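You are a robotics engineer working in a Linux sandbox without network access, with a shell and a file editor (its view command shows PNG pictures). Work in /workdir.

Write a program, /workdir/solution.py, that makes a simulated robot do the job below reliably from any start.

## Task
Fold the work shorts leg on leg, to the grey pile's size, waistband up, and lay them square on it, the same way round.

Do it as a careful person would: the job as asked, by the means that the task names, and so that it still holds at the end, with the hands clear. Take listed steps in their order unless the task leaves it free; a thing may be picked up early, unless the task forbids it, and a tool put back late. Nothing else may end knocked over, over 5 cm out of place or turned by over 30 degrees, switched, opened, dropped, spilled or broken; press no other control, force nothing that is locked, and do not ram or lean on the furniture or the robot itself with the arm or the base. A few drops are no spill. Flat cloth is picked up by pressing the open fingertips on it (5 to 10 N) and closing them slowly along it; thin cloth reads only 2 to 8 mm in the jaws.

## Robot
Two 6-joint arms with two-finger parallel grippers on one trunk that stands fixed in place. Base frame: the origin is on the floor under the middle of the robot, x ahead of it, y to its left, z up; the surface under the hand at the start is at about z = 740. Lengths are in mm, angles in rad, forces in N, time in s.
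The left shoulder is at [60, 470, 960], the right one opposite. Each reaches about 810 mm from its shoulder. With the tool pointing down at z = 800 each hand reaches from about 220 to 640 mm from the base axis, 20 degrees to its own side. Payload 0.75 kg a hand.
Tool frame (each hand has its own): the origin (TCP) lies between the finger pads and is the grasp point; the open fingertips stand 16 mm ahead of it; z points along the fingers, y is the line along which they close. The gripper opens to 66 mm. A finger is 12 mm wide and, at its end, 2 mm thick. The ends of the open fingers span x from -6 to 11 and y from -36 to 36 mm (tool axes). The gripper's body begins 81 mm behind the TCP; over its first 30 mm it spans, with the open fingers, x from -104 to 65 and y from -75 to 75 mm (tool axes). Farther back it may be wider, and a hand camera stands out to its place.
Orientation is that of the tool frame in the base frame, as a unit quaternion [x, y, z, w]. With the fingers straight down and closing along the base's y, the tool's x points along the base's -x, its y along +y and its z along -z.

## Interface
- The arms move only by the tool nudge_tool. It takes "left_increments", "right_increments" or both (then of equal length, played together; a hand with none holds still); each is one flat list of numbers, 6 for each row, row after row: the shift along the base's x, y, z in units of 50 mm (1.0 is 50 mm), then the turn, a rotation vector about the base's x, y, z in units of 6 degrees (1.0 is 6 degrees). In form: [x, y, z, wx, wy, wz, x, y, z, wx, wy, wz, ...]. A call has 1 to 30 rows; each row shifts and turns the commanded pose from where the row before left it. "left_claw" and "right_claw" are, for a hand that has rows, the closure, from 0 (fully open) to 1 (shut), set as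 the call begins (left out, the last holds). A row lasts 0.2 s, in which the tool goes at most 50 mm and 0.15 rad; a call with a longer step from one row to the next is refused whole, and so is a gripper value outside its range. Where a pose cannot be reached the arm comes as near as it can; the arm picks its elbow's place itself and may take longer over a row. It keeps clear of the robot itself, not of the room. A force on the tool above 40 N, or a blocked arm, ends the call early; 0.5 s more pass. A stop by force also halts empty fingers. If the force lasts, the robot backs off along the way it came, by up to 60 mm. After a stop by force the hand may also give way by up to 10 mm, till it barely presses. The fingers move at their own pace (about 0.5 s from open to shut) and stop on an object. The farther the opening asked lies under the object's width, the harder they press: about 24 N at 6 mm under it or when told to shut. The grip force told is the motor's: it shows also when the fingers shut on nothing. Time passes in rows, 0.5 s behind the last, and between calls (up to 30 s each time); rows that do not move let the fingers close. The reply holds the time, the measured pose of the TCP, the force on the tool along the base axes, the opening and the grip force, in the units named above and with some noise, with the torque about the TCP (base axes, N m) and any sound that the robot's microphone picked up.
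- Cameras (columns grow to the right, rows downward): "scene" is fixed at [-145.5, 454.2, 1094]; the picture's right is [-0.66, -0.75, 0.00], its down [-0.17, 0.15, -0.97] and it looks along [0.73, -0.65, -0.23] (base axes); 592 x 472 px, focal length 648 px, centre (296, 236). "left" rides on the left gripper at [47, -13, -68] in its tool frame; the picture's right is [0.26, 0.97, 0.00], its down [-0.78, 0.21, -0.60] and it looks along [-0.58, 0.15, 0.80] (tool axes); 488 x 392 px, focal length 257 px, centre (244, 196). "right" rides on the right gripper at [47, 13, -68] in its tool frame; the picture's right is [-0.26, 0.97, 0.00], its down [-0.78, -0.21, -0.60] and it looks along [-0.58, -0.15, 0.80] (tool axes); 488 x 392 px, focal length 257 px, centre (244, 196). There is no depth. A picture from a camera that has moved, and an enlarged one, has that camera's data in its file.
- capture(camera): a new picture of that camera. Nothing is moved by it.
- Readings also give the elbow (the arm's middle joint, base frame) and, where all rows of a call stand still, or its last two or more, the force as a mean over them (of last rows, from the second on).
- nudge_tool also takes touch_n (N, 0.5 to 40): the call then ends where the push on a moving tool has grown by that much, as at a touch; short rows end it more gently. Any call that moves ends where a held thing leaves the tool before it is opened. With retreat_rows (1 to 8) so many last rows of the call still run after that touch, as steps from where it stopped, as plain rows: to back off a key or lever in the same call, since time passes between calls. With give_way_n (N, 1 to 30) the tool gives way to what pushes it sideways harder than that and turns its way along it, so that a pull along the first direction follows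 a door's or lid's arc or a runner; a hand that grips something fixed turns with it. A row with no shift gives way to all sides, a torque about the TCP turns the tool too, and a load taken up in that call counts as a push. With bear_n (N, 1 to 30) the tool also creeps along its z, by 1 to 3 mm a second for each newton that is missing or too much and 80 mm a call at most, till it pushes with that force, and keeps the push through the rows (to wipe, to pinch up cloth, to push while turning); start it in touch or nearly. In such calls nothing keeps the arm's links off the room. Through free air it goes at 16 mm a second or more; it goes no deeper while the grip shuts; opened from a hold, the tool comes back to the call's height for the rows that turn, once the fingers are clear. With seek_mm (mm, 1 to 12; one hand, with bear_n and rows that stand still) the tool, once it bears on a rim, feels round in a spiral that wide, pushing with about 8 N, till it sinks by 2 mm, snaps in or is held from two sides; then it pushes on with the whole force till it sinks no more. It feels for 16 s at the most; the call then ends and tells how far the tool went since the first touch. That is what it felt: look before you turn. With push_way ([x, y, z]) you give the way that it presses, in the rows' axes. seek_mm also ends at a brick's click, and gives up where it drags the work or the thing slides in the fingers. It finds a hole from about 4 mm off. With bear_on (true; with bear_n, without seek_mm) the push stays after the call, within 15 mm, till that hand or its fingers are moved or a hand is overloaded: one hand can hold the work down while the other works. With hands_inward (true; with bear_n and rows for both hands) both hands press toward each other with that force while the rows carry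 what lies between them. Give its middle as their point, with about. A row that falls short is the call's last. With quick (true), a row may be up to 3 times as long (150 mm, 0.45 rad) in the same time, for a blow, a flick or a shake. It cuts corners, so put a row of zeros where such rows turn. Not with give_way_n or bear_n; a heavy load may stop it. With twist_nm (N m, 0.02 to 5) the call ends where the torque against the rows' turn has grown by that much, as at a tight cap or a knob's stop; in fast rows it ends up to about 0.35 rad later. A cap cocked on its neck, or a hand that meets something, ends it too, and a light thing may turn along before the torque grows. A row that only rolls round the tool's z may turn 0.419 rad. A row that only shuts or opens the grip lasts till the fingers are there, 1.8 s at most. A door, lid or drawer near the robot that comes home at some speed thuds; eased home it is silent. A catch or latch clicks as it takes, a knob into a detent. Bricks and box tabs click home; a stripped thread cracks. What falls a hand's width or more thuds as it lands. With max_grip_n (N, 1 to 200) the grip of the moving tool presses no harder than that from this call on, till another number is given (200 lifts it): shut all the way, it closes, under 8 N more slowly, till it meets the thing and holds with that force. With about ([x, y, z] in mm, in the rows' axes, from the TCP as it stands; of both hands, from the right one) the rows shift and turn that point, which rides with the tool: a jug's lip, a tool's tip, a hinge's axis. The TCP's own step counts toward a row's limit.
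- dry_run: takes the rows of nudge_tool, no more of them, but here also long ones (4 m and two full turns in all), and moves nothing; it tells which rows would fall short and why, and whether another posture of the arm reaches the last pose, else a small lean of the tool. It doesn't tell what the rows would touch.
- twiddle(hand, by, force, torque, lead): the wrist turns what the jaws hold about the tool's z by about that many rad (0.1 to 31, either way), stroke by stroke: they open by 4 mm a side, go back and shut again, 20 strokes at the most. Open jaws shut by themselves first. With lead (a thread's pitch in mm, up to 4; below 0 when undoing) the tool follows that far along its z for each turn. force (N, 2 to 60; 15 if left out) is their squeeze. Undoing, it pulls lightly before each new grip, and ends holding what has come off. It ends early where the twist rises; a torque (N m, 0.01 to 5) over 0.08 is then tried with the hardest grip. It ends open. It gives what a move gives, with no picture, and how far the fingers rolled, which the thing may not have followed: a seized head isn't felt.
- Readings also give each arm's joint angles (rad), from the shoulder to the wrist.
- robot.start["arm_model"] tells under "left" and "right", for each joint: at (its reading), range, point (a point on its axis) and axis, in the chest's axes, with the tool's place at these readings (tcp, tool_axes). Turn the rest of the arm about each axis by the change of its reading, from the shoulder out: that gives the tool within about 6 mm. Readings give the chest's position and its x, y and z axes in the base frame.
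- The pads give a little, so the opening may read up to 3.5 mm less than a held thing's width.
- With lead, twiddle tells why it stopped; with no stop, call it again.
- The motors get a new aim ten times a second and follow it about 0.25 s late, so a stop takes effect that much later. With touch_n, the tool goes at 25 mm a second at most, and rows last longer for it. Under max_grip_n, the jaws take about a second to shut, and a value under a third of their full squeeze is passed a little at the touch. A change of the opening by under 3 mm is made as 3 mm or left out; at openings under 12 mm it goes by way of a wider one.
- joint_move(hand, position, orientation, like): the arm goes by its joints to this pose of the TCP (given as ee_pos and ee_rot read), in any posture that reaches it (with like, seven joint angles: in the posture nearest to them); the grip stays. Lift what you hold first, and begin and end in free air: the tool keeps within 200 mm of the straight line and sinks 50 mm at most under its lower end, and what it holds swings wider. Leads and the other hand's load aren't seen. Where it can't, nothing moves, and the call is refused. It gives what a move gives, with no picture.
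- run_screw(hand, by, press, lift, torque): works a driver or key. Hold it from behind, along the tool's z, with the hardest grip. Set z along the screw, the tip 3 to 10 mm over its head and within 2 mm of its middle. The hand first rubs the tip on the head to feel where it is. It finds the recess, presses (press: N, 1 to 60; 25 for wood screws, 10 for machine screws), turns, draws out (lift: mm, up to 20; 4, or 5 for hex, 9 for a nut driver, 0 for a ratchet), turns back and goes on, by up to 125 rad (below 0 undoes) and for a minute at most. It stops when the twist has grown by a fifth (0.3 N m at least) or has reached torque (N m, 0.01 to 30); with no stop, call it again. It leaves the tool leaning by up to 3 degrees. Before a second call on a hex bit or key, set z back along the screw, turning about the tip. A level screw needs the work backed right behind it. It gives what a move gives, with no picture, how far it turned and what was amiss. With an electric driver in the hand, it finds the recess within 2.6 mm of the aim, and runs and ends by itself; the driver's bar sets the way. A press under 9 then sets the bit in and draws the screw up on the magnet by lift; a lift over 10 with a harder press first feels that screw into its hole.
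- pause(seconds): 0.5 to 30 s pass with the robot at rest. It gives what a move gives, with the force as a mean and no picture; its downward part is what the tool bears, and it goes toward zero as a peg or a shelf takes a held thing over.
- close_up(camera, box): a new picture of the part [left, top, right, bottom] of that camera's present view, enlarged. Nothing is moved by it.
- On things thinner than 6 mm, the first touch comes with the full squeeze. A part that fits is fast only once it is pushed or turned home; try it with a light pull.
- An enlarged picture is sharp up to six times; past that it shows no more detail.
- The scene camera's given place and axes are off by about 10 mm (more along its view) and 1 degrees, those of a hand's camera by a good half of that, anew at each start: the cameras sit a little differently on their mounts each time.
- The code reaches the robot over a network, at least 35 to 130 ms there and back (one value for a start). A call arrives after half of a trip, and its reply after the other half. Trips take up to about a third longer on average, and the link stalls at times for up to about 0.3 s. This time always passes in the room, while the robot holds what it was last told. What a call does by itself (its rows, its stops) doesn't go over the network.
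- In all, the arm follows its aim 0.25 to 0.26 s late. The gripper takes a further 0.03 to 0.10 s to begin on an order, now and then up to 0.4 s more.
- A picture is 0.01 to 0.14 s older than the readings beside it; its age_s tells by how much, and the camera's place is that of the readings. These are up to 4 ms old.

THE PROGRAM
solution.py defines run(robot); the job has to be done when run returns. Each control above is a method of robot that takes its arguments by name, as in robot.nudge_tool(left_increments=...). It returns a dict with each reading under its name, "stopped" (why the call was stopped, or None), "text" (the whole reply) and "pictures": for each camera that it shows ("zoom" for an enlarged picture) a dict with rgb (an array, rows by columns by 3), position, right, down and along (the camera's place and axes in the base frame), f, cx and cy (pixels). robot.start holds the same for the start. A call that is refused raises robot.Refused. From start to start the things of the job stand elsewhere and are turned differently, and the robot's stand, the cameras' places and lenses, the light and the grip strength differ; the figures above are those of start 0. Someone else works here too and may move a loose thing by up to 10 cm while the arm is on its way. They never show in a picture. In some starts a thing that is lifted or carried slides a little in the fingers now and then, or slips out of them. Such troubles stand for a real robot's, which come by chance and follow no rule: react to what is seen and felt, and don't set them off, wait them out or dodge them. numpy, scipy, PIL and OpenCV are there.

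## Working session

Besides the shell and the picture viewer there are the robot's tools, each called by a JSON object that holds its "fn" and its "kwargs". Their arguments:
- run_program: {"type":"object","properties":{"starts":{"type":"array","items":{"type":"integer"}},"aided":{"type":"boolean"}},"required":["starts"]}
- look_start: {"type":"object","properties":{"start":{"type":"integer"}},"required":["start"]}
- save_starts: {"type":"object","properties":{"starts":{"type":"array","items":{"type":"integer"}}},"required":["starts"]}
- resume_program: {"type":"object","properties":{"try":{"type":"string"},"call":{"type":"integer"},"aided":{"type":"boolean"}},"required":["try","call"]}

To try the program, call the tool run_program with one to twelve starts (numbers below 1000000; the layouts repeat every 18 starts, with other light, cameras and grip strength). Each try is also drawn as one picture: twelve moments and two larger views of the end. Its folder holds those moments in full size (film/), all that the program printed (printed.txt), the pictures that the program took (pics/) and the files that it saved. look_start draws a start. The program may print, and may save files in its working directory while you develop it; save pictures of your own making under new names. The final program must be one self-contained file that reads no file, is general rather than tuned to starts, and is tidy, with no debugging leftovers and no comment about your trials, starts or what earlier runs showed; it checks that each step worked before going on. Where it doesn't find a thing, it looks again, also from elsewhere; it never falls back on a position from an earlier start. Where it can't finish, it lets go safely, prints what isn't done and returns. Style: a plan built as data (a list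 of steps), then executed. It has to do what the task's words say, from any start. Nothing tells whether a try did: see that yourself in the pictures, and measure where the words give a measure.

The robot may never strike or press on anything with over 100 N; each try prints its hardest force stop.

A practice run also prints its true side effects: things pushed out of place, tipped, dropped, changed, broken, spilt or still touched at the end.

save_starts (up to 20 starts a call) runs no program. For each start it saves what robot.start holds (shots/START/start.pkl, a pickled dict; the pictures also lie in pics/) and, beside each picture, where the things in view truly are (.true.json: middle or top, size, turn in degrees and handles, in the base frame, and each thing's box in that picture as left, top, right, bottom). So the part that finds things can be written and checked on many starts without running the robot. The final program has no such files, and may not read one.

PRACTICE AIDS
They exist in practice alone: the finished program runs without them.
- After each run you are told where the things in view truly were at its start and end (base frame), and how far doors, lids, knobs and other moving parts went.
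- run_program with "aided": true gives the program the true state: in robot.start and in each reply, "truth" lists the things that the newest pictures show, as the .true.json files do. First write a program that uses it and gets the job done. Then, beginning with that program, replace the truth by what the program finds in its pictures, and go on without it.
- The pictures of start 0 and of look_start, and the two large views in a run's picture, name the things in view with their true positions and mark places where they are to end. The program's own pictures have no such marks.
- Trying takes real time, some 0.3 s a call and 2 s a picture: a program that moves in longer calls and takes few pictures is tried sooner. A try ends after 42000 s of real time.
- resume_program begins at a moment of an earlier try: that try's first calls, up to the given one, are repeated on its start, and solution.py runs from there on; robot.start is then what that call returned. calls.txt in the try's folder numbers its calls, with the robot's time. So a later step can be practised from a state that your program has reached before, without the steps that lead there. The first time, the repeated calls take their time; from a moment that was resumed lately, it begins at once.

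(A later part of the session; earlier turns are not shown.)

View /workdir/tmp/m2.png

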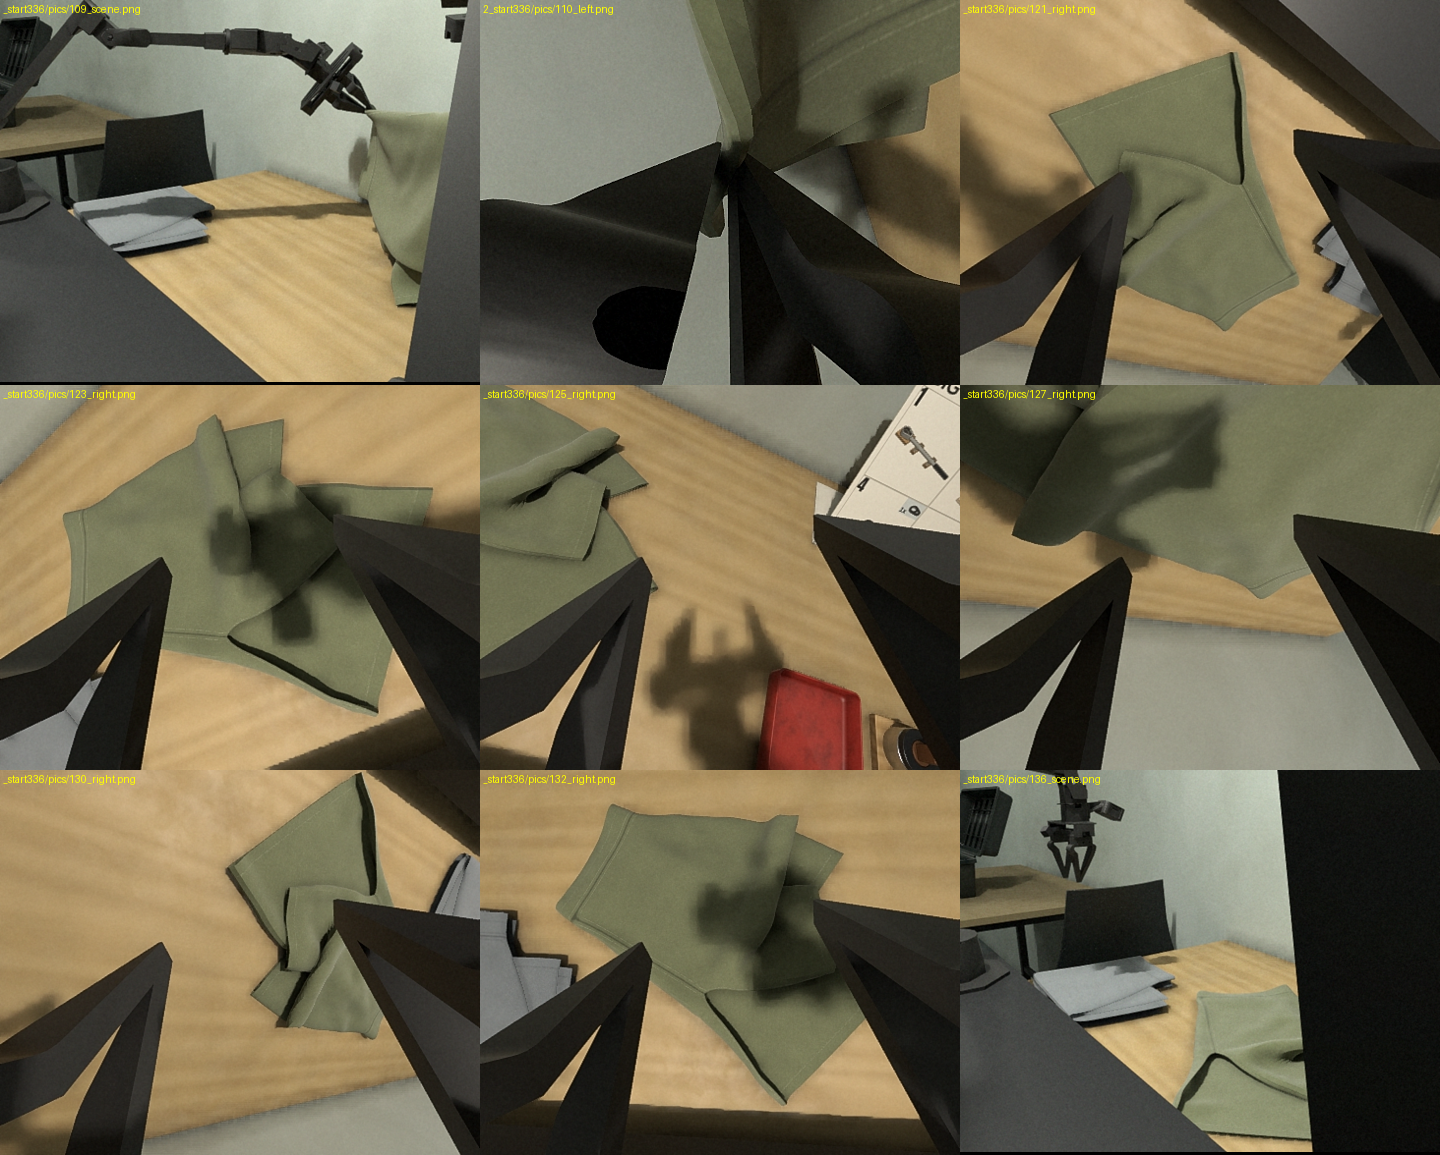

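```bash
cd /workdir && for f in runs/082_*/log.txt runs/072_*/log.txt runs/05[568]_*/log.txt; do echo $(echo $f | cut -c6-17) $(awk '/STEP 4/{exit} /CYC left edge/{l=$0} END{print l}' $f | cut -c13-) "|" $(grep -m1 "TRUTH the hem" $f | cut -c17-52); done | awk 'NF>5'; sed -n '/STEP 3/,/STEP 4/p' runs/082_start336/log.txt | cut -c1-130 | head -34
```

```text
082_start330 edge 235.6 w 3.4 [[-30, -259], [-45, 210]] | [[120, 5, 745], [123, 99, 754], [54
082_start331 edge 218.6 w 3.6 [[-23, -260], [-67, 189]] | [[203, 33, 762], [175, 24, 780], [5
082_start332 edge 228.5 w 6.6 [[-35, -262], [-59, 207]] | [[175, 69, 748], [151, -7, 741], [5
082_start333 edge 228.1 w 6.1 [[-24, -266], [-55, 205]] | [[186, 83, 768], [205, 96, 768], [5
082_start334 edge 228.9 w 5.5 [[-25, -264], [-50, 204]] | [[136, 15, 750], [164, 24, 747], [5
082_start335 edge 230.4 w 3.5 [[-26, -267], [-59, 203]] | [[154, 15, 750], [142, 42, 747], [5
082_start336 edge 221.9 w 4.5 [[-14, -286], [-57, 201]] | [[148, -288, 746], [227, 1, 757], [
082_start337 edge 228.4 w 3.8 [[-26, -269], [-61, 201]] | [[166, 20, 747], [144, 33, 748], [5
082_start338 edge 233.5 w 7.8 [[-29, -254], [-55, 217]] | [[207, 39, 764], [200, -36, 770], [
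082_start339 edge 231.2 w 3.5 [[-17, -273], [-46, 209]] | [[153, 12, 744], [153, 28, 742], [5
082_start341 edge 229.4 w 3.9 [[-28, -253], [-60, 209]] | [[136, -8, 716], [167, 35, 691], [5
082_start346 edge 229.2 w 3.3 [[-27, -258], [-52, 210]] | [[157, 3, 696], [156, 55, 696], [54
072_start246 edge 229.7 w 3.4 [[-13, -280], [-46, 204]] | [[246, 103, 756], [198, -28, 776],
072_start247 edge 228.5 w 3.5 [[-24, -265], [-62, 206]] | [[147, 5, 741], [160, 20, 742], [51
072_start248 edge 228.0 w 8.2 [[-26, -263], [-57, 211]] | [[199, 31, 760], [192, 61, 763], [4
072_start249 edge 218.5 w 5.3 [[-18, -265], [-52, 189]] | [[140, 16, 756], [182, 20, 743], [5
072_start250 edge 225.9 w 3.6 [[-18, -265], [-54, 201]] | [[231, -9, 760], [174, 22, 767], [5
072_start251 edge 232.1 w 3.6 [[-25, -264], [-60, 207]] | [[150, -8, 707], [152, 54, 696], [5
072_start252 edge 231.1 w 3.4 [[-30, -265], [-56, 204]] | [[147, 18, 751], [132, 41, 745], [5
072_start254 edge 228.5 w 7.9 [[-20, -261], [-53, 209]] | [[207, 74, 750], [158, 2, 742], [54
072_start257 edge 227.9 w 3.6 [[-22, -261], [-55, 205]] | [[171, -3, 692], [162, 41, 696], [5
072_start258 edge 234.7 w 6.3 [[-34, -262], [-50, 212]] | [[140, 39, 742], [112, 107, 735], [
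072_start292 edge 228.3 w 6.5 [[-29, -262], [-62, 208]] | [[166, -7, 691], [154, 37, 692], [5
072_start310 edge 229.1 w 3.6 [[-28, -257], [-58, 209]] | [[160, -11, 694], [167, 38, 692], [
055_start198 edge 226.6 w 3.8 [[-31, -270], [-68, 191]] | [[136, 19, 747], [155, 36, 752], [5
055_start200 edge 216.0 w 6.2 [[-17, -268], [-66, 188]] | [[177, 77, 748], [159, -11, 741], [
055_start202 edge 207.9 w 3.8 [[-31, -261], [-83, 169]] | [[143, 8, 714], [179, 33, 683], [51
055_start204 edge 200.7 w 4.8 [[-31, -266], [-58, 168]] | [[126, 7, 751], [134, 68, 755], [52
055_start205 edge 201.8 w 3.6 [[-30, -258], [-78, 165]] | [[224, 42, 768], [219, -42, 785], [
055_start207 edge 200.4 w 5.9 [[-31, -260], [-76, 159]] | [[223, -20, 767], [190, -11, 774],
055_start208 edge 210.3 w 3.9 [[-27, -263], [-68, 173]] | [[161, 19, 742], [167, 25, 750], [5
055_start210 edge 214.3 w 6.5 [[-27, -262], [-69, 178]] | [[189, 33, 778], [236, 37, 771], [4
055_start211 edge 204.8 w 3.7 [[-29, -258], [-69, 166]] | [[220, 4, 741], [199, -44, 753], [5
055_start212 edge 213.4 w 3.8 [[-29, -256], [-69, 181]] | [[230, 20, 769], [180, -37, 781], [
055_start214 edge 205.9 w 3.2 [[-20, -266], [-70, 171]] | [[191, 100, 789], [215, 51, 761], [
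055_start215 edge 209.2 w 3.6 [[-33, -266], [-83, 171]] | [[166, 20, 708], [172, 38, 682], [5
056_start216 edge 226.4 w 3.6 [[-29, -268], [-58, 203]] | [[135, 21, 747], [160, 33, 745], [5
056_start217 edge 230.8 w 3.8 [[-21, -265], [-51, 206]] | [[161, 20, 745], [151, 42, 748], [5
056_start219 edge 231.3 w 3.3 [[-24, -262], [-46, 211]] | [[133, -22, 748], [129, 77, 755], [
056_start220 edge 231.8 w 3.5 [[-35, -257], [-58, 209]] | [[163, 3, 698], [148, 53, 701], [54
056_start221 edge 229.7 w 3.8 [[-26, -258], [-53, 207]] | [[146, -8, 708], [159, 43, 698], [5
056_start222 edge 234.9 w 3.4 [[-30, -261], [-47, 211]] | [[121, 8, 743], [121, 112, 754], [5
056_start223 edge 230.6 w 3.4 [[-28, -261], [-60, 206]] | [[195, 33, 761], [176, -38, 781], [
056_start224 edge 227.8 w 3.4 [[-30, -265], [-52, 208]] | [[162, 27, 748], [138, 44, 753], [5
056_start228 edge 219.4 w 6.1 [[-14, -267], [-56, 191]] | [[175, 77, 770], [229, 81, 773], [4
056_start229 edge 231.6 w 3.4 [[-23, -268], [-61, 203]] | [[159, 20, 750], [142, 46, 747], [5
056_start232 edge 222.7 w 4.0 [[-24, -263], [-59, 202]] | [[177, 10, 766], [183, 36, 763], [5
056_start233 edge 227.6 w 3.8 [[-28, -260], [-62, 203]] | [[148, -8, 697], [158, 40, 692], [5
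058_start238 edge 231.0 w 6.4 [[-32, -260], [-61, 209]] | [[165, 1, 699], [137, 36, 704], [55
058_start256 edge 234.6 w 8.0 [[-31, -259], [-60, 215]] | [[160, -5, 694], [156, 42, 696], [5
058_start274 edge 225.5 w 3.8 [[-33, -260], [-58, 207]] | [[150, 3, 697], [163, 39, 696], [53
STEP 3 pinch_hem after call 33
#34 t=50 j  l [338.5 235.  975.1] F=[ 1. -3.  1.] w=66.1 g=0.1 
   EDGE (1, 1, (15, 115), 260) 241.32101018606375
   CYC left edge 241.3 w 66.1 [[2, -317], [-41, 235]]
#36 t=51 j  r [225.9 -85.  846. ] F=[-2. -3.  0.] w=66.1 g=0.1 
#37 t=52 n right_claw=0.0 r [230.7 -76.4 793.6] F=[0. 1. 2.] w=66.1 g=0.1 
#38 t=54 n  r [230.  -79.  756.7] F=[0. 0. 1.] w=66.1 g=0.0 
   settled r want [229.1 -79.6 756. ] err [0.8 0.7 0.7] [-0.1 -0.1 -0.2]
   lowered True
#39 t=57 n bear_n=18 r [230.7 -78.  742.9] F=[-2. -3. 16.] w=66.1 g=0.1 roll=0.3 M=-0.50 
#40 t=58 n bear_n=18 r [230.9 -77.6 742.7] F=[-3. -7. 19.] w=65.5 g=0.0 roll=-0.5 M=0.28 
#41 t=62 n right_claw=1,bear_n=18,max_grip_n=19 r [232.3 -73.  742.8] F=[-1. -2. 18.] w=5.9 g=16.2 roll=-0.1 M=0.00 
#42 t=63 n right_claw=1,max_grip_n=18 r [232.3 -73.  742.8] F=[ 0. -1. 18.] w=5.9 g=16.1 
#43 t=64 n right_claw=1,max_grip_n=200 r [232.4 -72.8 742.8] F=[ 1.  0. 19.] w=5.3 g=25.6 
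#44 t=66 n  r [228.7 -82.4 766.3] F=[ 1.  3. -2.] w=4.5 g=26.0 
#45 t=67 n  r [230.8 -77.6 784.5] F=[ 1. -0. -2.] w=4.5 g=26.1 
#46 t=68 n right_claw=1,max_grip_n=18 r [230.7 -76.1 787.3] F=[ 1.  1. -3.] w=5.3 g=17.2 
#47 t=69 n right_claw=1,max_grip_n=200 r [230.7 -75.9 787.6] F=[ 0.  1. -2.] w=4.5 g=26.2 
   PICKED [4.5]
#48 t=72 j  l [229.5 119.3 846.5] F=[-1.  2.  2.] w=66.1 g=0.0 
#49 t=73 n left_claw=0.0 l [234.9 109.8 795.6] F=[ 0. -1.  2.] w=66.1 g=0.0 
#50 t=74 n  l [233.2 113.1 754.5] F=[ 0. -1.  2.] w=66.1 g=0.2 
   settled l want [233.  114.1 756. ] err [ 0.3 -0.9 -1.5] [-0.2 -0.   0.4]
   lowered True
#51 t=77 n bear_n=6 l [233.1 113.2 742.7] F=[-1.  3. 14.] w=66.1 g=0.0 roll=-0.5 M=0.25 
#52 t=78 n bear_n=6 l [231.  136.3 742.7] F=[ 1. -8.  7.] w=66.1 g=0.1 roll=-0.5 M=-0.06 
#53 t=80 n bear_n=6 l [231.9 142.3 742.4] F=[ 1. -8.  8.] w=66.1 g=0.1 roll=-0.4 M=-0.19 
#54 t=82 n  l [230.3 155.  851.2] F=[ 1.  0. -2.] w=66.1 g=0.0 
   CYC slid left 165 30 29
#55 t=83 n right_claw=1,max_grip_n=18 r [230.  -73.  790.3] F=[ 0.  2. -1.] w=5.3 g=17.0 
#56 t=84 n right_claw=1,max_grip_n=200 r [230.3 -73.5 790.8] F=[ 1.  1. -1.] w=4.5 g=26.2 
#57 t=87 j  l [339.5 234.3 974.9] F=[ 3. -2. -0.] w=66.1 g=0.0 
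   EDGE (1, 1, (15, 115), 260) 221.90286445907003
   CYC left edge 221.9 w 4.5 [[-14, -286], [-57, 201]]
```

```bash
cd /workdir && ls && ls tmp dev && wc -l dev/sol.py && cmp dev/sol.py solution.py; diff dev/sol_073.py dev/sol.py
```

```text
__pycache__
dev
pics
runs
shots
solution.py
start0
tmp
dev:
base.py
e1.py
e10.py
e11.py
e12.py
e13.py
e14.py
e15.py
e16.py
e17.py
e18.py
e19.py
e2.py
e3.py
e4.py
e5.py
e6.py
e7.py
e8.py
e9.py
h2.py
hooks.py
mock.py
mock2.py
sol.py
sol_036.py
sol_040.py
sol_042.py
sol_046.py
sol_047.py
sol_052.py
sol_055.py
sol_056.py
sol_057.py
sol_072.py
sol_073.py
sol_pre057.py
vis.py

tmp:
206_scene.png
210_scene.png
A.txt
B.txt
after.txt
cal.py
cal2.pkl
cal2.py
cal3.py
cal4.py
cal5.py
caps.py
cs.npy
cs.py
cx.py
cy.py
e1.py
e2.py
e3.py
e_full.py
e_lay.py
e_probe.py
e_rel.py
e_retry.py
e_stop.py
e_tug.py
e_tug2.py
ed.py
fin.py
fing.py
fs.txt
gv.py
hp.py
hq.py
hv.py
hv.sh
hz.py
jv.py
last.sh
last_exp.py
lastp.py
lay.py
lg.sh
log.txt
lv.sh
lw.sh
m1.png
m2.png
mk.sh
mont.py
opt.py
p1.py
pile1.py
pile2.py
pred.py
pu.py
pv.py
recon.py
reg.py
rel.sh
res.sh
sl.sh
sv.py
t.py
tcal.py
trace.txt
tv.py
tw.py
un.py
un057.txt
un073.txt
v.py
var.py
wg.py
x.py
x1.py
x2.py
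x3.py
x4.py
x5.py
x6.npy
x6.py
x7.py
x8.py
1205 dev/sol.py
782c782
< SEAM_AT, WAIST_AT = 148.0, 134.0                        # where seam and waistband go, in the pile's frame
---
> SEAM_AT, WAIST_AT = 148.0, 131.0                        # where seam and waistband go, in the pile's frame
785,787c785,788
< # left and the right hand, which swings the hanging cloth ahead.
< LAY_PATH = [(249, 8, 33, (0, 34)), (221, 20, 33, (1, 34)), (152, 42, 37, (6, 28)), (136, 4, 16, (8, 23)),
<             (80, 0, 4, (12, 17)), (25, 0, 0, (16, 17)), (0, 0, 0, (18, 18))]
---
> # left and the right hand. Waistband and hems land too far ahead, so that drawing them back pulls every ply smooth.
> LAY_PATH = [(249, 10, 33, (0, 34)), (221, 30, 33, (1, 34)), (160, 90, 37, (6, 32)), (120, 110, 37, (8, 30)),
>             (108, 60, 24, (9, 26)), (100, 10, 10, (10, 20)), (80, 0, 4, (12, 17)), (25, 0, 0, (16, 17)),
>             (0, 0, 0, (18, 18))]
```

```bash
cd /workdir && sed -n 1,420p dev/sol.py
```

```text
"""Folds the work shorts leg on leg and stacks them, waistband up, on the grey pile.

The shorts are lifted by their middle line, so that the legs hang back to back, and laid down on
their side. They are then lifted by the second fold line and draped on the pile. That takes both
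hands, and only the left one reaches the pile, so the pile is slid to the middle of the bench for
it and slid back afterwards.

Lengths are in mm and angles in degrees, joint angles in rad. A pose is (fingertip middle,
rotation) in the base frame, corrected for the arm's own errors, which are measured first.
"""
from collections import namedtuple
from contextlib import suppress
from itertools import product

import cv2
import numpy as np
from scipy.optimize import least_squares
from scipy.sparse.csgraph import connected_components
from scipy.spatial import cKDTree
from scipy.spatial.transform import Rotation

LEFT, RIGHT = "left", "right"
HANDS = (LEFT, RIGHT)
SIDE = {LEFT: -1, RIGHT: 1}
OTHER = {LEFT: RIGHT, RIGHT: LEFT}
SHOULDER = {LEFT: np.array([60.0, 470, 960]), RIGHT: np.array([60.0, -470, 960])}
REST = {LEFT: (330, 470, 1000), RIGHT: (330, -400, 1000)}
UPPER_ARM, FOREARM, WRIST_TO_TCP, ELBOW_OFFSET = 305.9, 300.0, 200.0, 0.1974
TIP, UP = np.array([0.0, 0, 16]), np.array([0.0, 0, 1])
PRESS_DOWN = {"push_way": [0, 0, -1]}

BENCH, CLOTH, PILE_EDGE, PILE_TOP = 740.0, 744.0, 762.0, 772.0
LENGTH = 480.0          # hem to waistband
WAIST = 394.0           # along the waistband of the open shorts
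FOLDED_LENGTH = 270.0   # waistband to the second fold
RIDGE = 407.0           # between the two grips on the middle line
LEG_GAP = 62.0          # between the legs, where they are pinched
LEG_EDGE = 306.0        # middle line to a leg's outer edge, near the hem
HALF_OPENING = 33.0
PILE_HALF_SIZE = (139.0, 158.5)

# Outlines, anticlockwise. The shorts' origin is the middle of the hem, with x toward the waistband.
RIGHT_HALF = [(189, 0), (186, -7), (176, -13), (140, -20), (60, -29), (0, -35), (0, -317), (100, -306),
              (170, -297), (188, -286), (210, -283), (240, -278), (280, -269), (320, -256), (360, -240),
              (400, -221), (435, -201), (450, -198), (480, -197)]
OPEN_OUTLINE = RIGHT_HALF + [(x, -y) for x, y in RIGHT_HALF[:0:-1]]
HALVED_OUTLINE = RIGHT_HALF + [(480, 0)]
PILE_OUTLINE = [(136, 151), (-128, 151), (-131, 100), (-135, 0), (-138, -112), (-125, -127), (-100, -139),
                (-50, -147), (0, -150), (51, -151), (52, -138), (66, -135), (67, -56), (85, -44),
                (110, -38), (137, -36)]
FOLDED_OUTLINE = [(131, 153), (-139, 149), (-138, -133), (-50, -141), (50, -148), (72, -135), (72, -60), (95, -46),
                  (135, -38), (131, 50)]

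# Where the open fingers may stand in the left camera's picture; the right one is its mirror image.
FINGER_ZONES = [[(0, 82), (165, 88), (186, 150), (76, 392), (0, 392)],
                [(330, 134), (488, 198), (488, 392), (330, 392), (294, 195)]]
# Calibration views: camera place, the spot looked at, and the bearing of the picture's lower edge.
SURVEY_VIEWS = {
    RIGHT: [((400, -60, 1150), (420, 0), 200), ((350, -250, 1050), (400, -150), 180),
            ((450, -130, 1020), (430, -130), -90), ((250, -60, 1030), (430, 0), 10),
            ((420, -120, 1150), (420, -100), 90)],
    LEFT: [((400, 250, 1150), (400, 200), 180), ((350, 150, 1050), (400, 150), -90),
           ((250, 130, 1030), (430, 60), -10), ((450, 150, 1020), (430, 130), 90),
           ((400, 100, 1120), (420, 0), 150)],
}
# Expected size of an arm's errors: six joint zeros, camera turn, camera shift, focal length in percent.
ERROR_SIZE = np.array([2.0] * 6 + [0.6] * 3 + [6.0] * 3 + [1.0])
# How the pile is pushed, by the way along y: the slant at which it travels, the fingers' skew and lean to that,
# their distance from its middle, and their range along its edge.
Edge = namedtuple("Edge", "slant skew lean distance least most")
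PUSHED_EDGE = {-1: Edge(-1, 0, 0, 162, -55, 45), 1: Edge(-12, 5, 20, 162, -35, 30)}
PLATFORM_CLEAR = 192.0  # the least x at which the pile stays off the robot's platform


class Unfinished(Exception):
    """A step did not work and cannot be put right."""


# ---------------------------------------------------------------- geometry

def unit(vector):
    return np.asarray(vector, float) / np.linalg.norm(vector)


def heading(angle):
    return np.array([np.cos(np.radians(angle)), np.sin(np.radians(angle)), 0.0])


def bearing(vector):
    return np.degrees(np.arctan2(vector[1], vector[0]))


def wrapped(angle):
    return (angle + 180) % 360 - 180


def at_height(point, z):
    return np.array([point[0], point[1], z], float)


def level_distance(a, b):
    return np.hypot(a[0] - b[0], a[1] - b[1])


def turned(points, angle):
    """Plane points turned about the origin."""
    c, s, _ = heading(angle)
    return np.asarray(points, float) @ np.array([[c, s], [-s, c]])


class Frame:
    """A place and a turn on the bench."""

    def __init__(self, x, y, angle):
        self.origin, self.angle = np.array([x, y], float), angle
        self.ahead, self.left = heading(angle), heading(angle + 90)

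    @classmethod
    def through(cls, local, point, angle):
        """The frame with this turn in which `point` has the coordinates `local`."""
        return cls(*(np.asarray(point)[:2] - turned(local, angle)), angle)

    def at(self, x, y, z=CLOTH):
        return at_height(self.to_base([x, y]), z)

    def to_base(self, points):
        return self.origin + turned(points, self.angle)

    def to_local(self, points):
        return turned(np.asarray(points)[..., :2] - self.origin, -self.angle)


# ---------------------------------------------------------------- arm model

def leaned(rotation, lean, toward):
    """The rotation tipped so that the fingers point by `lean` toward a bearing."""
    return Rotation.from_rotvec(np.radians(lean) * heading(toward - 90)) * rotation


def fingers_down(yaw, lean=0):
    """Jaws level and closing across the bearing `yaw`, fingers pointing by `lean` along it."""
    return leaned(Rotation.from_euler("z", yaw, degrees=True) * Rotation.from_quat([0, 1, 0, 0]), lean, yaw)


def solve_joints(hand, tip, rotation):
    """The six joint angles for a pose, and the distance from the shoulder to the wrist."""
    tool = rotation.as_matrix()
    wrist = tip - (WRIST_TO_TCP + TIP[2]) * tool[:, 2] - SHOULDER[hand]
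    stretch = np.linalg.norm(wrist)
    d = np.clip(stretch, 50, UPPER_ARM + FOREARM - 0.01)
    waist, rise = np.arctan2(wrist[1], wrist[0]), np.arcsin(wrist[2] / stretch)
    upper = rise + np.arccos((UPPER_ARM ** 2 + d * d - FOREARM ** 2) / (2 * UPPER_ARM * d))
    fore = rise - np.arccos((FOREARM ** 2 + d * d - UPPER_ARM ** 2) / (2 * FOREARM * d))
    shoulder = np.pi / 2 - upper - ELBOW_OFFSET
    m = Rotation.from_euler("ZY", [waist, -fore]).as_matrix().T @ np.c_[tool[:, 2], tool[:, 1], -tool[:, 0]]
    return np.array([waist, shoulder, np.pi / 2 - fore - shoulder, np.arctan2(m[1, 0], -m[2, 0]),
                     np.arccos(np.clip(m[0, 0], -1, 1)), np.arctan2(m[0, 1], m[0, 2])]), stretch


def joint_axes(hand, q):
    """Direction and a point of each joint's axis."""
    waist = Rotation.from_euler("z", q[0])
    upper = np.pi / 2 - q[1] - ELBOW_OFFSET
    elbow = SHOULDER[hand] + UPPER_ARM * waist.apply([np.cos(upper), 0, np.sin(upper)])
    fore = waist * Rotation.from_euler("YX", [q[1] + q[2] - np.pi / 2, q[3]])
    across, along = waist.apply([0, 1, 0]), fore.apply([1, 0, 0])
    wrist = elbow + FOREARM * along
    directions = [(0, 0, 1), across, across, along, fore.apply([0, 1, 0]),
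                  fore.apply([np.cos(q[4]), 0, -np.sin(q[4])])]
    return np.array(directions), np.array([SHOULDER[hand], SHOULDER[hand], elbow, wrist, wrist, wrist])


def joint_shift(axes, offsets):
    """The turn and shift that the tool undergoes when the joints move on by these angles."""
    turn, shift = np.eye(3), np.zeros(3)
    steps = Rotation.from_rotvec(axes[0] * np.radians(offsets)[:, None]).as_matrix()
    for step, point in zip(steps[::-1], axes[1][::-1]):
        turn, shift = step @ turn, step @ (shift - point) + point
    return turn, shift


def read_joints(hand, reply):
    j, side = reply[hand + "_joint angles"], SIDE[hand]
    return np.array([side * j[0], j[1], j[3], side * j[4], j[5], side * j[6]])


def reachable(hand, tip, rotation, stretch_limit=582):
    q, stretch = solve_joints(hand, tip, rotation)
    return (stretch < stretch_limit and -1.7 < q[1] < 1.17 and 0.1 < q[2] < 2.95
            and abs(q[3]) < 2.9 and 0.2 < q[4] < 2.08 and abs(q[5]) < 2.95)


def hands_gap(one, other):
    """Roughly the room between two grippers at these poses."""
    balls = np.array([[0, 0, -20, 40], [-50, 0, -112, 70], [25, 0, -100, 75], [0, 0, -200, 50]])
    first, second = (tip + rotation.apply(balls[:, :3]) for tip, rotation in (one, other))
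    return (np.linalg.norm(first[:, None] - second, axis=2) - balls[:, 3] - balls[:, 3:]).min()


def stretched(hand, tip, rotation):
    """The pose, leaned away from the shoulder no more than is needed to reach it."""
    tip = np.asarray(tip, float)
    for lean in range(0, 80, 2):
        candidate = leaned(rotation, lean, bearing(tip - SHOULDER[hand]))
        q, stretch = solve_joints(hand, tip, candidate)
        if stretch < 584 and q[4] < 2.05:
            break
    return tip, candidate


def level_grip(hand, point, yaw, leans=range(0, 50, 2), skews=(0,)):
    """The rotation with level jaws that reaches a point on the bench, as near the first lean and skew as can be."""
    options = sorted(product(leans, skews), key=lambda o: abs(o[0] - leans[0]) + 0.7 * abs(o[1]))
    for lean, skew in options:
        if reachable(hand, at_height(point, BENCH), fingers_down(yaw + skew, lean), 586):
            return fingers_down(yaw + skew, lean)
    return None


def carrying(hand, tip, yaw, least_lean, least_roll):
    """A pose for holding the fold line across the bearing `yaw`, leaned along that line as little as can be."""
    options = product(range(int(least_lean), 70, 2), np.arange(least_roll, 48, 2))
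    for lean, roll in sorted(options, key=lambda o: o[0] + 0.3 * o[1]):
        rotation = leaned(fingers_down(yaw + 90 * SIDE[hand], lean), roll, yaw)
        if solve_joints(hand, tip, rotation)[1] < 584:
            return tip, rotation
    return None


def camera_mount(hand):
    """The camera's place from the fingertips, and its right, down and along, in tool axes."""
    side = SIDE[hand]
    along = unit([-0.577, -0.15 * side, 0.802])
    down = unit(np.cross(along, [-0.26 * side, 0.966, 0]))
    return np.array([47, 13 * side, -68]) - TIP, np.c_[np.cross(down, along), down, along]


def camera_pose(hand, place, spot, spin):
    """The pose from which the camera at `place` looks at a spot on the bench."""
    offset, mount = camera_mount(hand)
    along = unit(at_height(spot, CLOTH) - place)
    right = unit(np.cross(heading(spin), along))
    rotation = Rotation.from_matrix(np.c_[right, np.cross(along, right), along] @ mount.T)
    return np.asarray(place) - rotation.apply(offset), rotation


# ---------------------------------------------------------------- pictures

def finger_mask(hand):
    mask = cv2.fillPoly(np.zeros((392, 488), "u1"), [np.array(zone) for zone in FINGER_ZONES], 1) > 0
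    return mask if hand == LEFT else mask[:, ::-1]


def hues(rgb):
    """Red and blue relative to green, and the brightness, all as logarithms."""
    red, green, blue = np.log(cv2.GaussianBlur(rgb.astype("f4"), (0, 0), 1.0) + 2).transpose(2, 0, 1)
    return np.array([red - green, blue - green, green])


def wood_tint(views):
    """The wood's hue in one camera, as the redder of the commonest pair of hues that differ like wood and shorts."""
    red, blue, light = np.hstack([view.hues[:, ~finger_mask(view.hand)] for view in views])
    lit = light > np.percentile(light, 25)
    counts = cv2.GaussianBlur(np.histogram2d(red[lit], blue[lit], 240, [(-1.2, 1.2)] * 2)[0], (0, 0), 2)
    pairs = counts * np.roll(counts, (19, -7), (0, 1))
    return np.array(np.unravel_index(pairs.argmax(), pairs.shape)) / 100 - 1.2


def colour_masks(hand, hue, tint):
    """Wood, green cloth and grey cloth, told apart by their hue relative to the wood's."""
    red, blue, light = hue[0] - tint[0], hue[1] - tint[1], hue[2]
    tan = (red > -0.08) & (red < 0.25) & (abs(blue) < 0.2) & (light > np.percentile(light, 55))
    if tan.sum() < 300:
        wood = 0, 0, np.percentile(light, 95)
    else:
        tan &= red > np.percentile(red[tan], 85) - 0.07
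        wood = [np.median(channel[tan]) for channel in (red, blue, light)]
    red, blue, light = red - wood[0], blue - wood[1], light - wood[2]
    zones = finger_mask(hand)
    fingers = cv2.dilate((zones & ((light < -1.15) | (blue > 0.23))).astype("u1"), np.ones((5, 5), "u1")) > 0
    masks = {"wood": (red > -0.11) & (red < 0.2) & (blue < 0.2) & (light > -2.2) & ~fingers,
             "green": ((red <= -0.11) & (red > -0.45) & (blue < 0.23) & (blue + red < 0.03)
                       & (light > -2.3) & ~fingers),
             "grey": (red < -0.08) & (red > -0.42) & (blue > 0.25) & (light > -1.6) & ~zones}
    return {name: cv2.morphologyEx(mask.astype("u1"), cv2.MORPH_OPEN, np.ones((3, 3), "u1"))
            for name, mask in masks.items()}


def border_pixels(inside, outside):
    """Pixels where one mask borders on another, with their outward normals."""
    _, labels, stats, _ = cv2.connectedComponentsWithStats(inside)
    inside = inside * (stats[:, 4] > 400)[labels].astype("u1")
    rows, columns = np.nonzero(inside > cv2.erode(inside, cv2.getStructuringElement(cv2.MORPH_CROSS, (3, 3))))
    smooth = cv2.GaussianBlur(inside.astype("f4"), (0, 0), 2.5)
    normals = -np.c_[cv2.Sobel(smooth, -1, 1, 0)[rows, columns], cv2.Sobel(smooth, -1, 0, 1)[rows, columns]]
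    normals /= np.linalg.norm(normals, axis=1, keepdims=True) + 1e-9
    pixels, keep = np.c_[columns, rows].astype(float), np.ones(len(rows), bool)
    for mask, step in ((outside, 3), (outside, 6), (inside, -3), (inside, -6)):
        probes = np.rint(pixels + normals * step).astype(int) + 6
        keep &= np.pad(mask, 6)[probes[:, 1], probes[:, 0]] > 0
    return (pixels + 0.5 + 0.45 * normals)[keep], normals[keep]


def fingertip_pixels(views):
    """The corner of each fingertip, from the dark shape that stays put in all of a hand's pictures."""
    mirror = views[0].hand == RIGHT
    light = np.max([cv2.GaussianBlur(view.rgb[..., 1].astype("f4"), (0, 0), 0.8) for view in views], 0)
    light = light[:, ::-1] if mirror else light
    dark = light < (np.median(light[200:300, 20:80]) + np.median(light[60:180, 200:290])) / 2
    labels = cv2.connectedComponents(cv2.morphologyEx(dark.astype("u1"), cv2.MORPH_OPEN, np.ones((3, 3), "u1")))[1]
    corners = []
    for (left, top, right, bottom), way in (((90, 60, 220, 230), (0.7, -0.7)), ((280, 100, 400, 260), (-0.25, -0.97))):
        window = labels[top:bottom, left:right]
        rows, columns = np.nonzero(window == np.bincount(window[window > 0], minlength=1).argmax())
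        pixels = np.c_[columns + left, rows + top] + 0.5
        reach = pixels @ way
        corners.append(pixels[reach > reach.max() - 1].mean(0) + 2 * np.array(way))
    return np.array([(488 - u if mirror else u, v) for u, v in corners])


class View:
    """A picture of a hand's camera, with the arm's readings at that moment."""

    def __init__(self, hand, picture, reply):
        self.hand, self.rgb, self.focal = hand, picture["rgb"], picture["f"]
        self.centre = np.array([picture["cx"], picture["cy"]])
        self.place = np.array(picture["position"], float)
        self.axes = np.c_[picture["right"], picture["down"], picture["along"]]
        self.tool = Rotation.from_quat(reply[hand + "_ee_rot"]).as_matrix()
        self.joints = joint_axes(hand, read_joints(hand, reply))
        self.hues = hues(self.rgb)

    def border(self, shape, tint):
        masks = colour_masks(self.hand, self.hues, tint)
        return border_pixels(masks[shape.colour], sum(masks[name] for name in shape.ground))

    def on_plane(self, pixels, z, errors):
        """Where the pixels lie in a level plane, given the arm's errors."""
        turn, shift = joint_shift(self.joints, errors[:6])
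        place = turn @ (self.place + self.tool @ errors[9:12]) + shift
        axes = turn @ Rotation.from_rotvec(self.tool @ np.radians(errors[6:9])).as_matrix() @ self.axes
        rays = np.c_[(pixels - self.centre) * (1 + errors[12] / 100) / self.focal, np.ones(len(pixels))] @ axes.T
        return place[:2] + rays[:, :2] * ((z - place[2]) / np.minimum(rays[:, 2:], -0.05))

    def edge(self, border, z, errors):
        """A border as points and outward normals in a level plane."""
        pixels, normals = border
        points = self.on_plane(pixels, z, errors)
        tangents = self.on_plane(pixels + normals[:, ::-1] * [1, -1], z, errors) - points
        return points, turned(tangents / np.linalg.norm(tangents, axis=1, keepdims=True), -90)

    def fingertip_misfit(self, corners, errors):
        """How far the fingertips show from where the camera's errors would put them, in pixels."""
        offset, mount = camera_mount(self.hand)
        tips = np.array([[5.5, -HALF_OPENING * SIDE[self.hand] * s, 0] for s in (-1, 1)])
        rays = (tips - offset - errors[9:12]) @ Rotation.from_rotvec(np.radians(errors[6:9])).as_matrix() @ mount
        return (self.centre + self.focal * rays[:, :2] / rays[:, 2:] / (1 + errors[12] / 100) - corners).ravel()


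class Shape:
    """A known outline that can be fitted to edges seen on the bench."""

    def __init__(self, corners, colour, z, ground=("wood",)):
        self.colour, self.z, self.ground = colour, z, ground
        corners = np.array(corners, float)
        points, normals = [], []
        for a, b in zip(corners, np.roll(corners, -1, 0)):
            count = max(1, round(np.linalg.norm(b - a) / 2))
            points += list(np.linspace(a, b, count, endpoint=False))
            normals += [turned(unit(b - a), -90)] * count
        self.points, self.normals = np.array(points), np.array(normals)
        self.tree = cKDTree(np.c_[self.points, 25 * self.normals])

    def match(self, frame, points, normals, gate):
        """For each edge point the outline point that it belongs to, and whether it lies within the gate."""
        local, facing = frame.to_local(points), turned(normals, -frame.angle)
        index = self.tree.query(np.c_[local, 25 * facing])[1]
        near = np.linalg.norm(local - self.points[index], axis=1) < gate
        return index, near & ((facing * self.normals[index]).sum(1) > 0.7)

    def gaps(self, frame, points, index):
        return ((frame.to_local(points) - self.points[index]) * self.normals[index]).sum(1)

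    def search(self, points, normals, angles):
        """A rough frame: each pair of like-facing edge and outline points votes for a place."""
        thin = max(1, len(points) // 250)
        points, normals, best = points[::thin], normals[::thin], (-1, None)
        for angle in angles:
            seen, known = np.nonzero(normals @ turned(self.normals[::3], angle).T > 0.96)
            places = points[seen] - turned(self.points[::3], angle)[known]
            votes, xs, ys = np.histogram2d(*places.T, bins=(np.arange(0, 900, 8), np.arange(-600, 900, 8)))
            votes = cv2.GaussianBlur(votes, (0, 0), 0.8)
            i, j = np.unravel_index(votes.argmax(), votes.shape)
            if votes[i, j] > best[0]:
                best = votes[i, j], Frame(xs[i] + 4, ys[j] + 4, angle)
        return best[1]

    def fit(self, points, normals, angles):
        """The best frame, and the share of the outline that the edges bear out."""
        if len(points) < 60:
            return None, 0.0
        frame = self.search(points, normals, angles)
        for gate in (35, 25, 18, 14):
            index, near = self.match(frame, points, normals, gate)
            if near.sum() < 40:
                return None, 0.0
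            frame = Frame(*least_squares(lambda x: self.gaps(Frame(*x), points[near], index[near]),
                                         [*frame.origin, frame.angle], loss="soft_l1", f_scale=2).x)
        seen = cKDTree(frame.to_local(points[near])).query(self.points)[0] < 14
        pinned = np.linalg.eigvalsh(self.normals[seen].T @ self.normals[seen])[0] > 25
        return frame, seen.mean() * pinned


OPEN_SHORTS = Shape(OPEN_OUTLINE, "green", CLOTH)
HALVED_SHORTS = Shape(HALVED_OUTLINE, "green", CLOTH + 2)
PILE = Shape(PILE_OUTLINE, "grey", PILE_EDGE)
FOLDED_SHORTS = Shape(FOLDED_OUTLINE, "green", PILE_TOP + 16, ("wood", "grey"))


def calibrate(views, tints):
```

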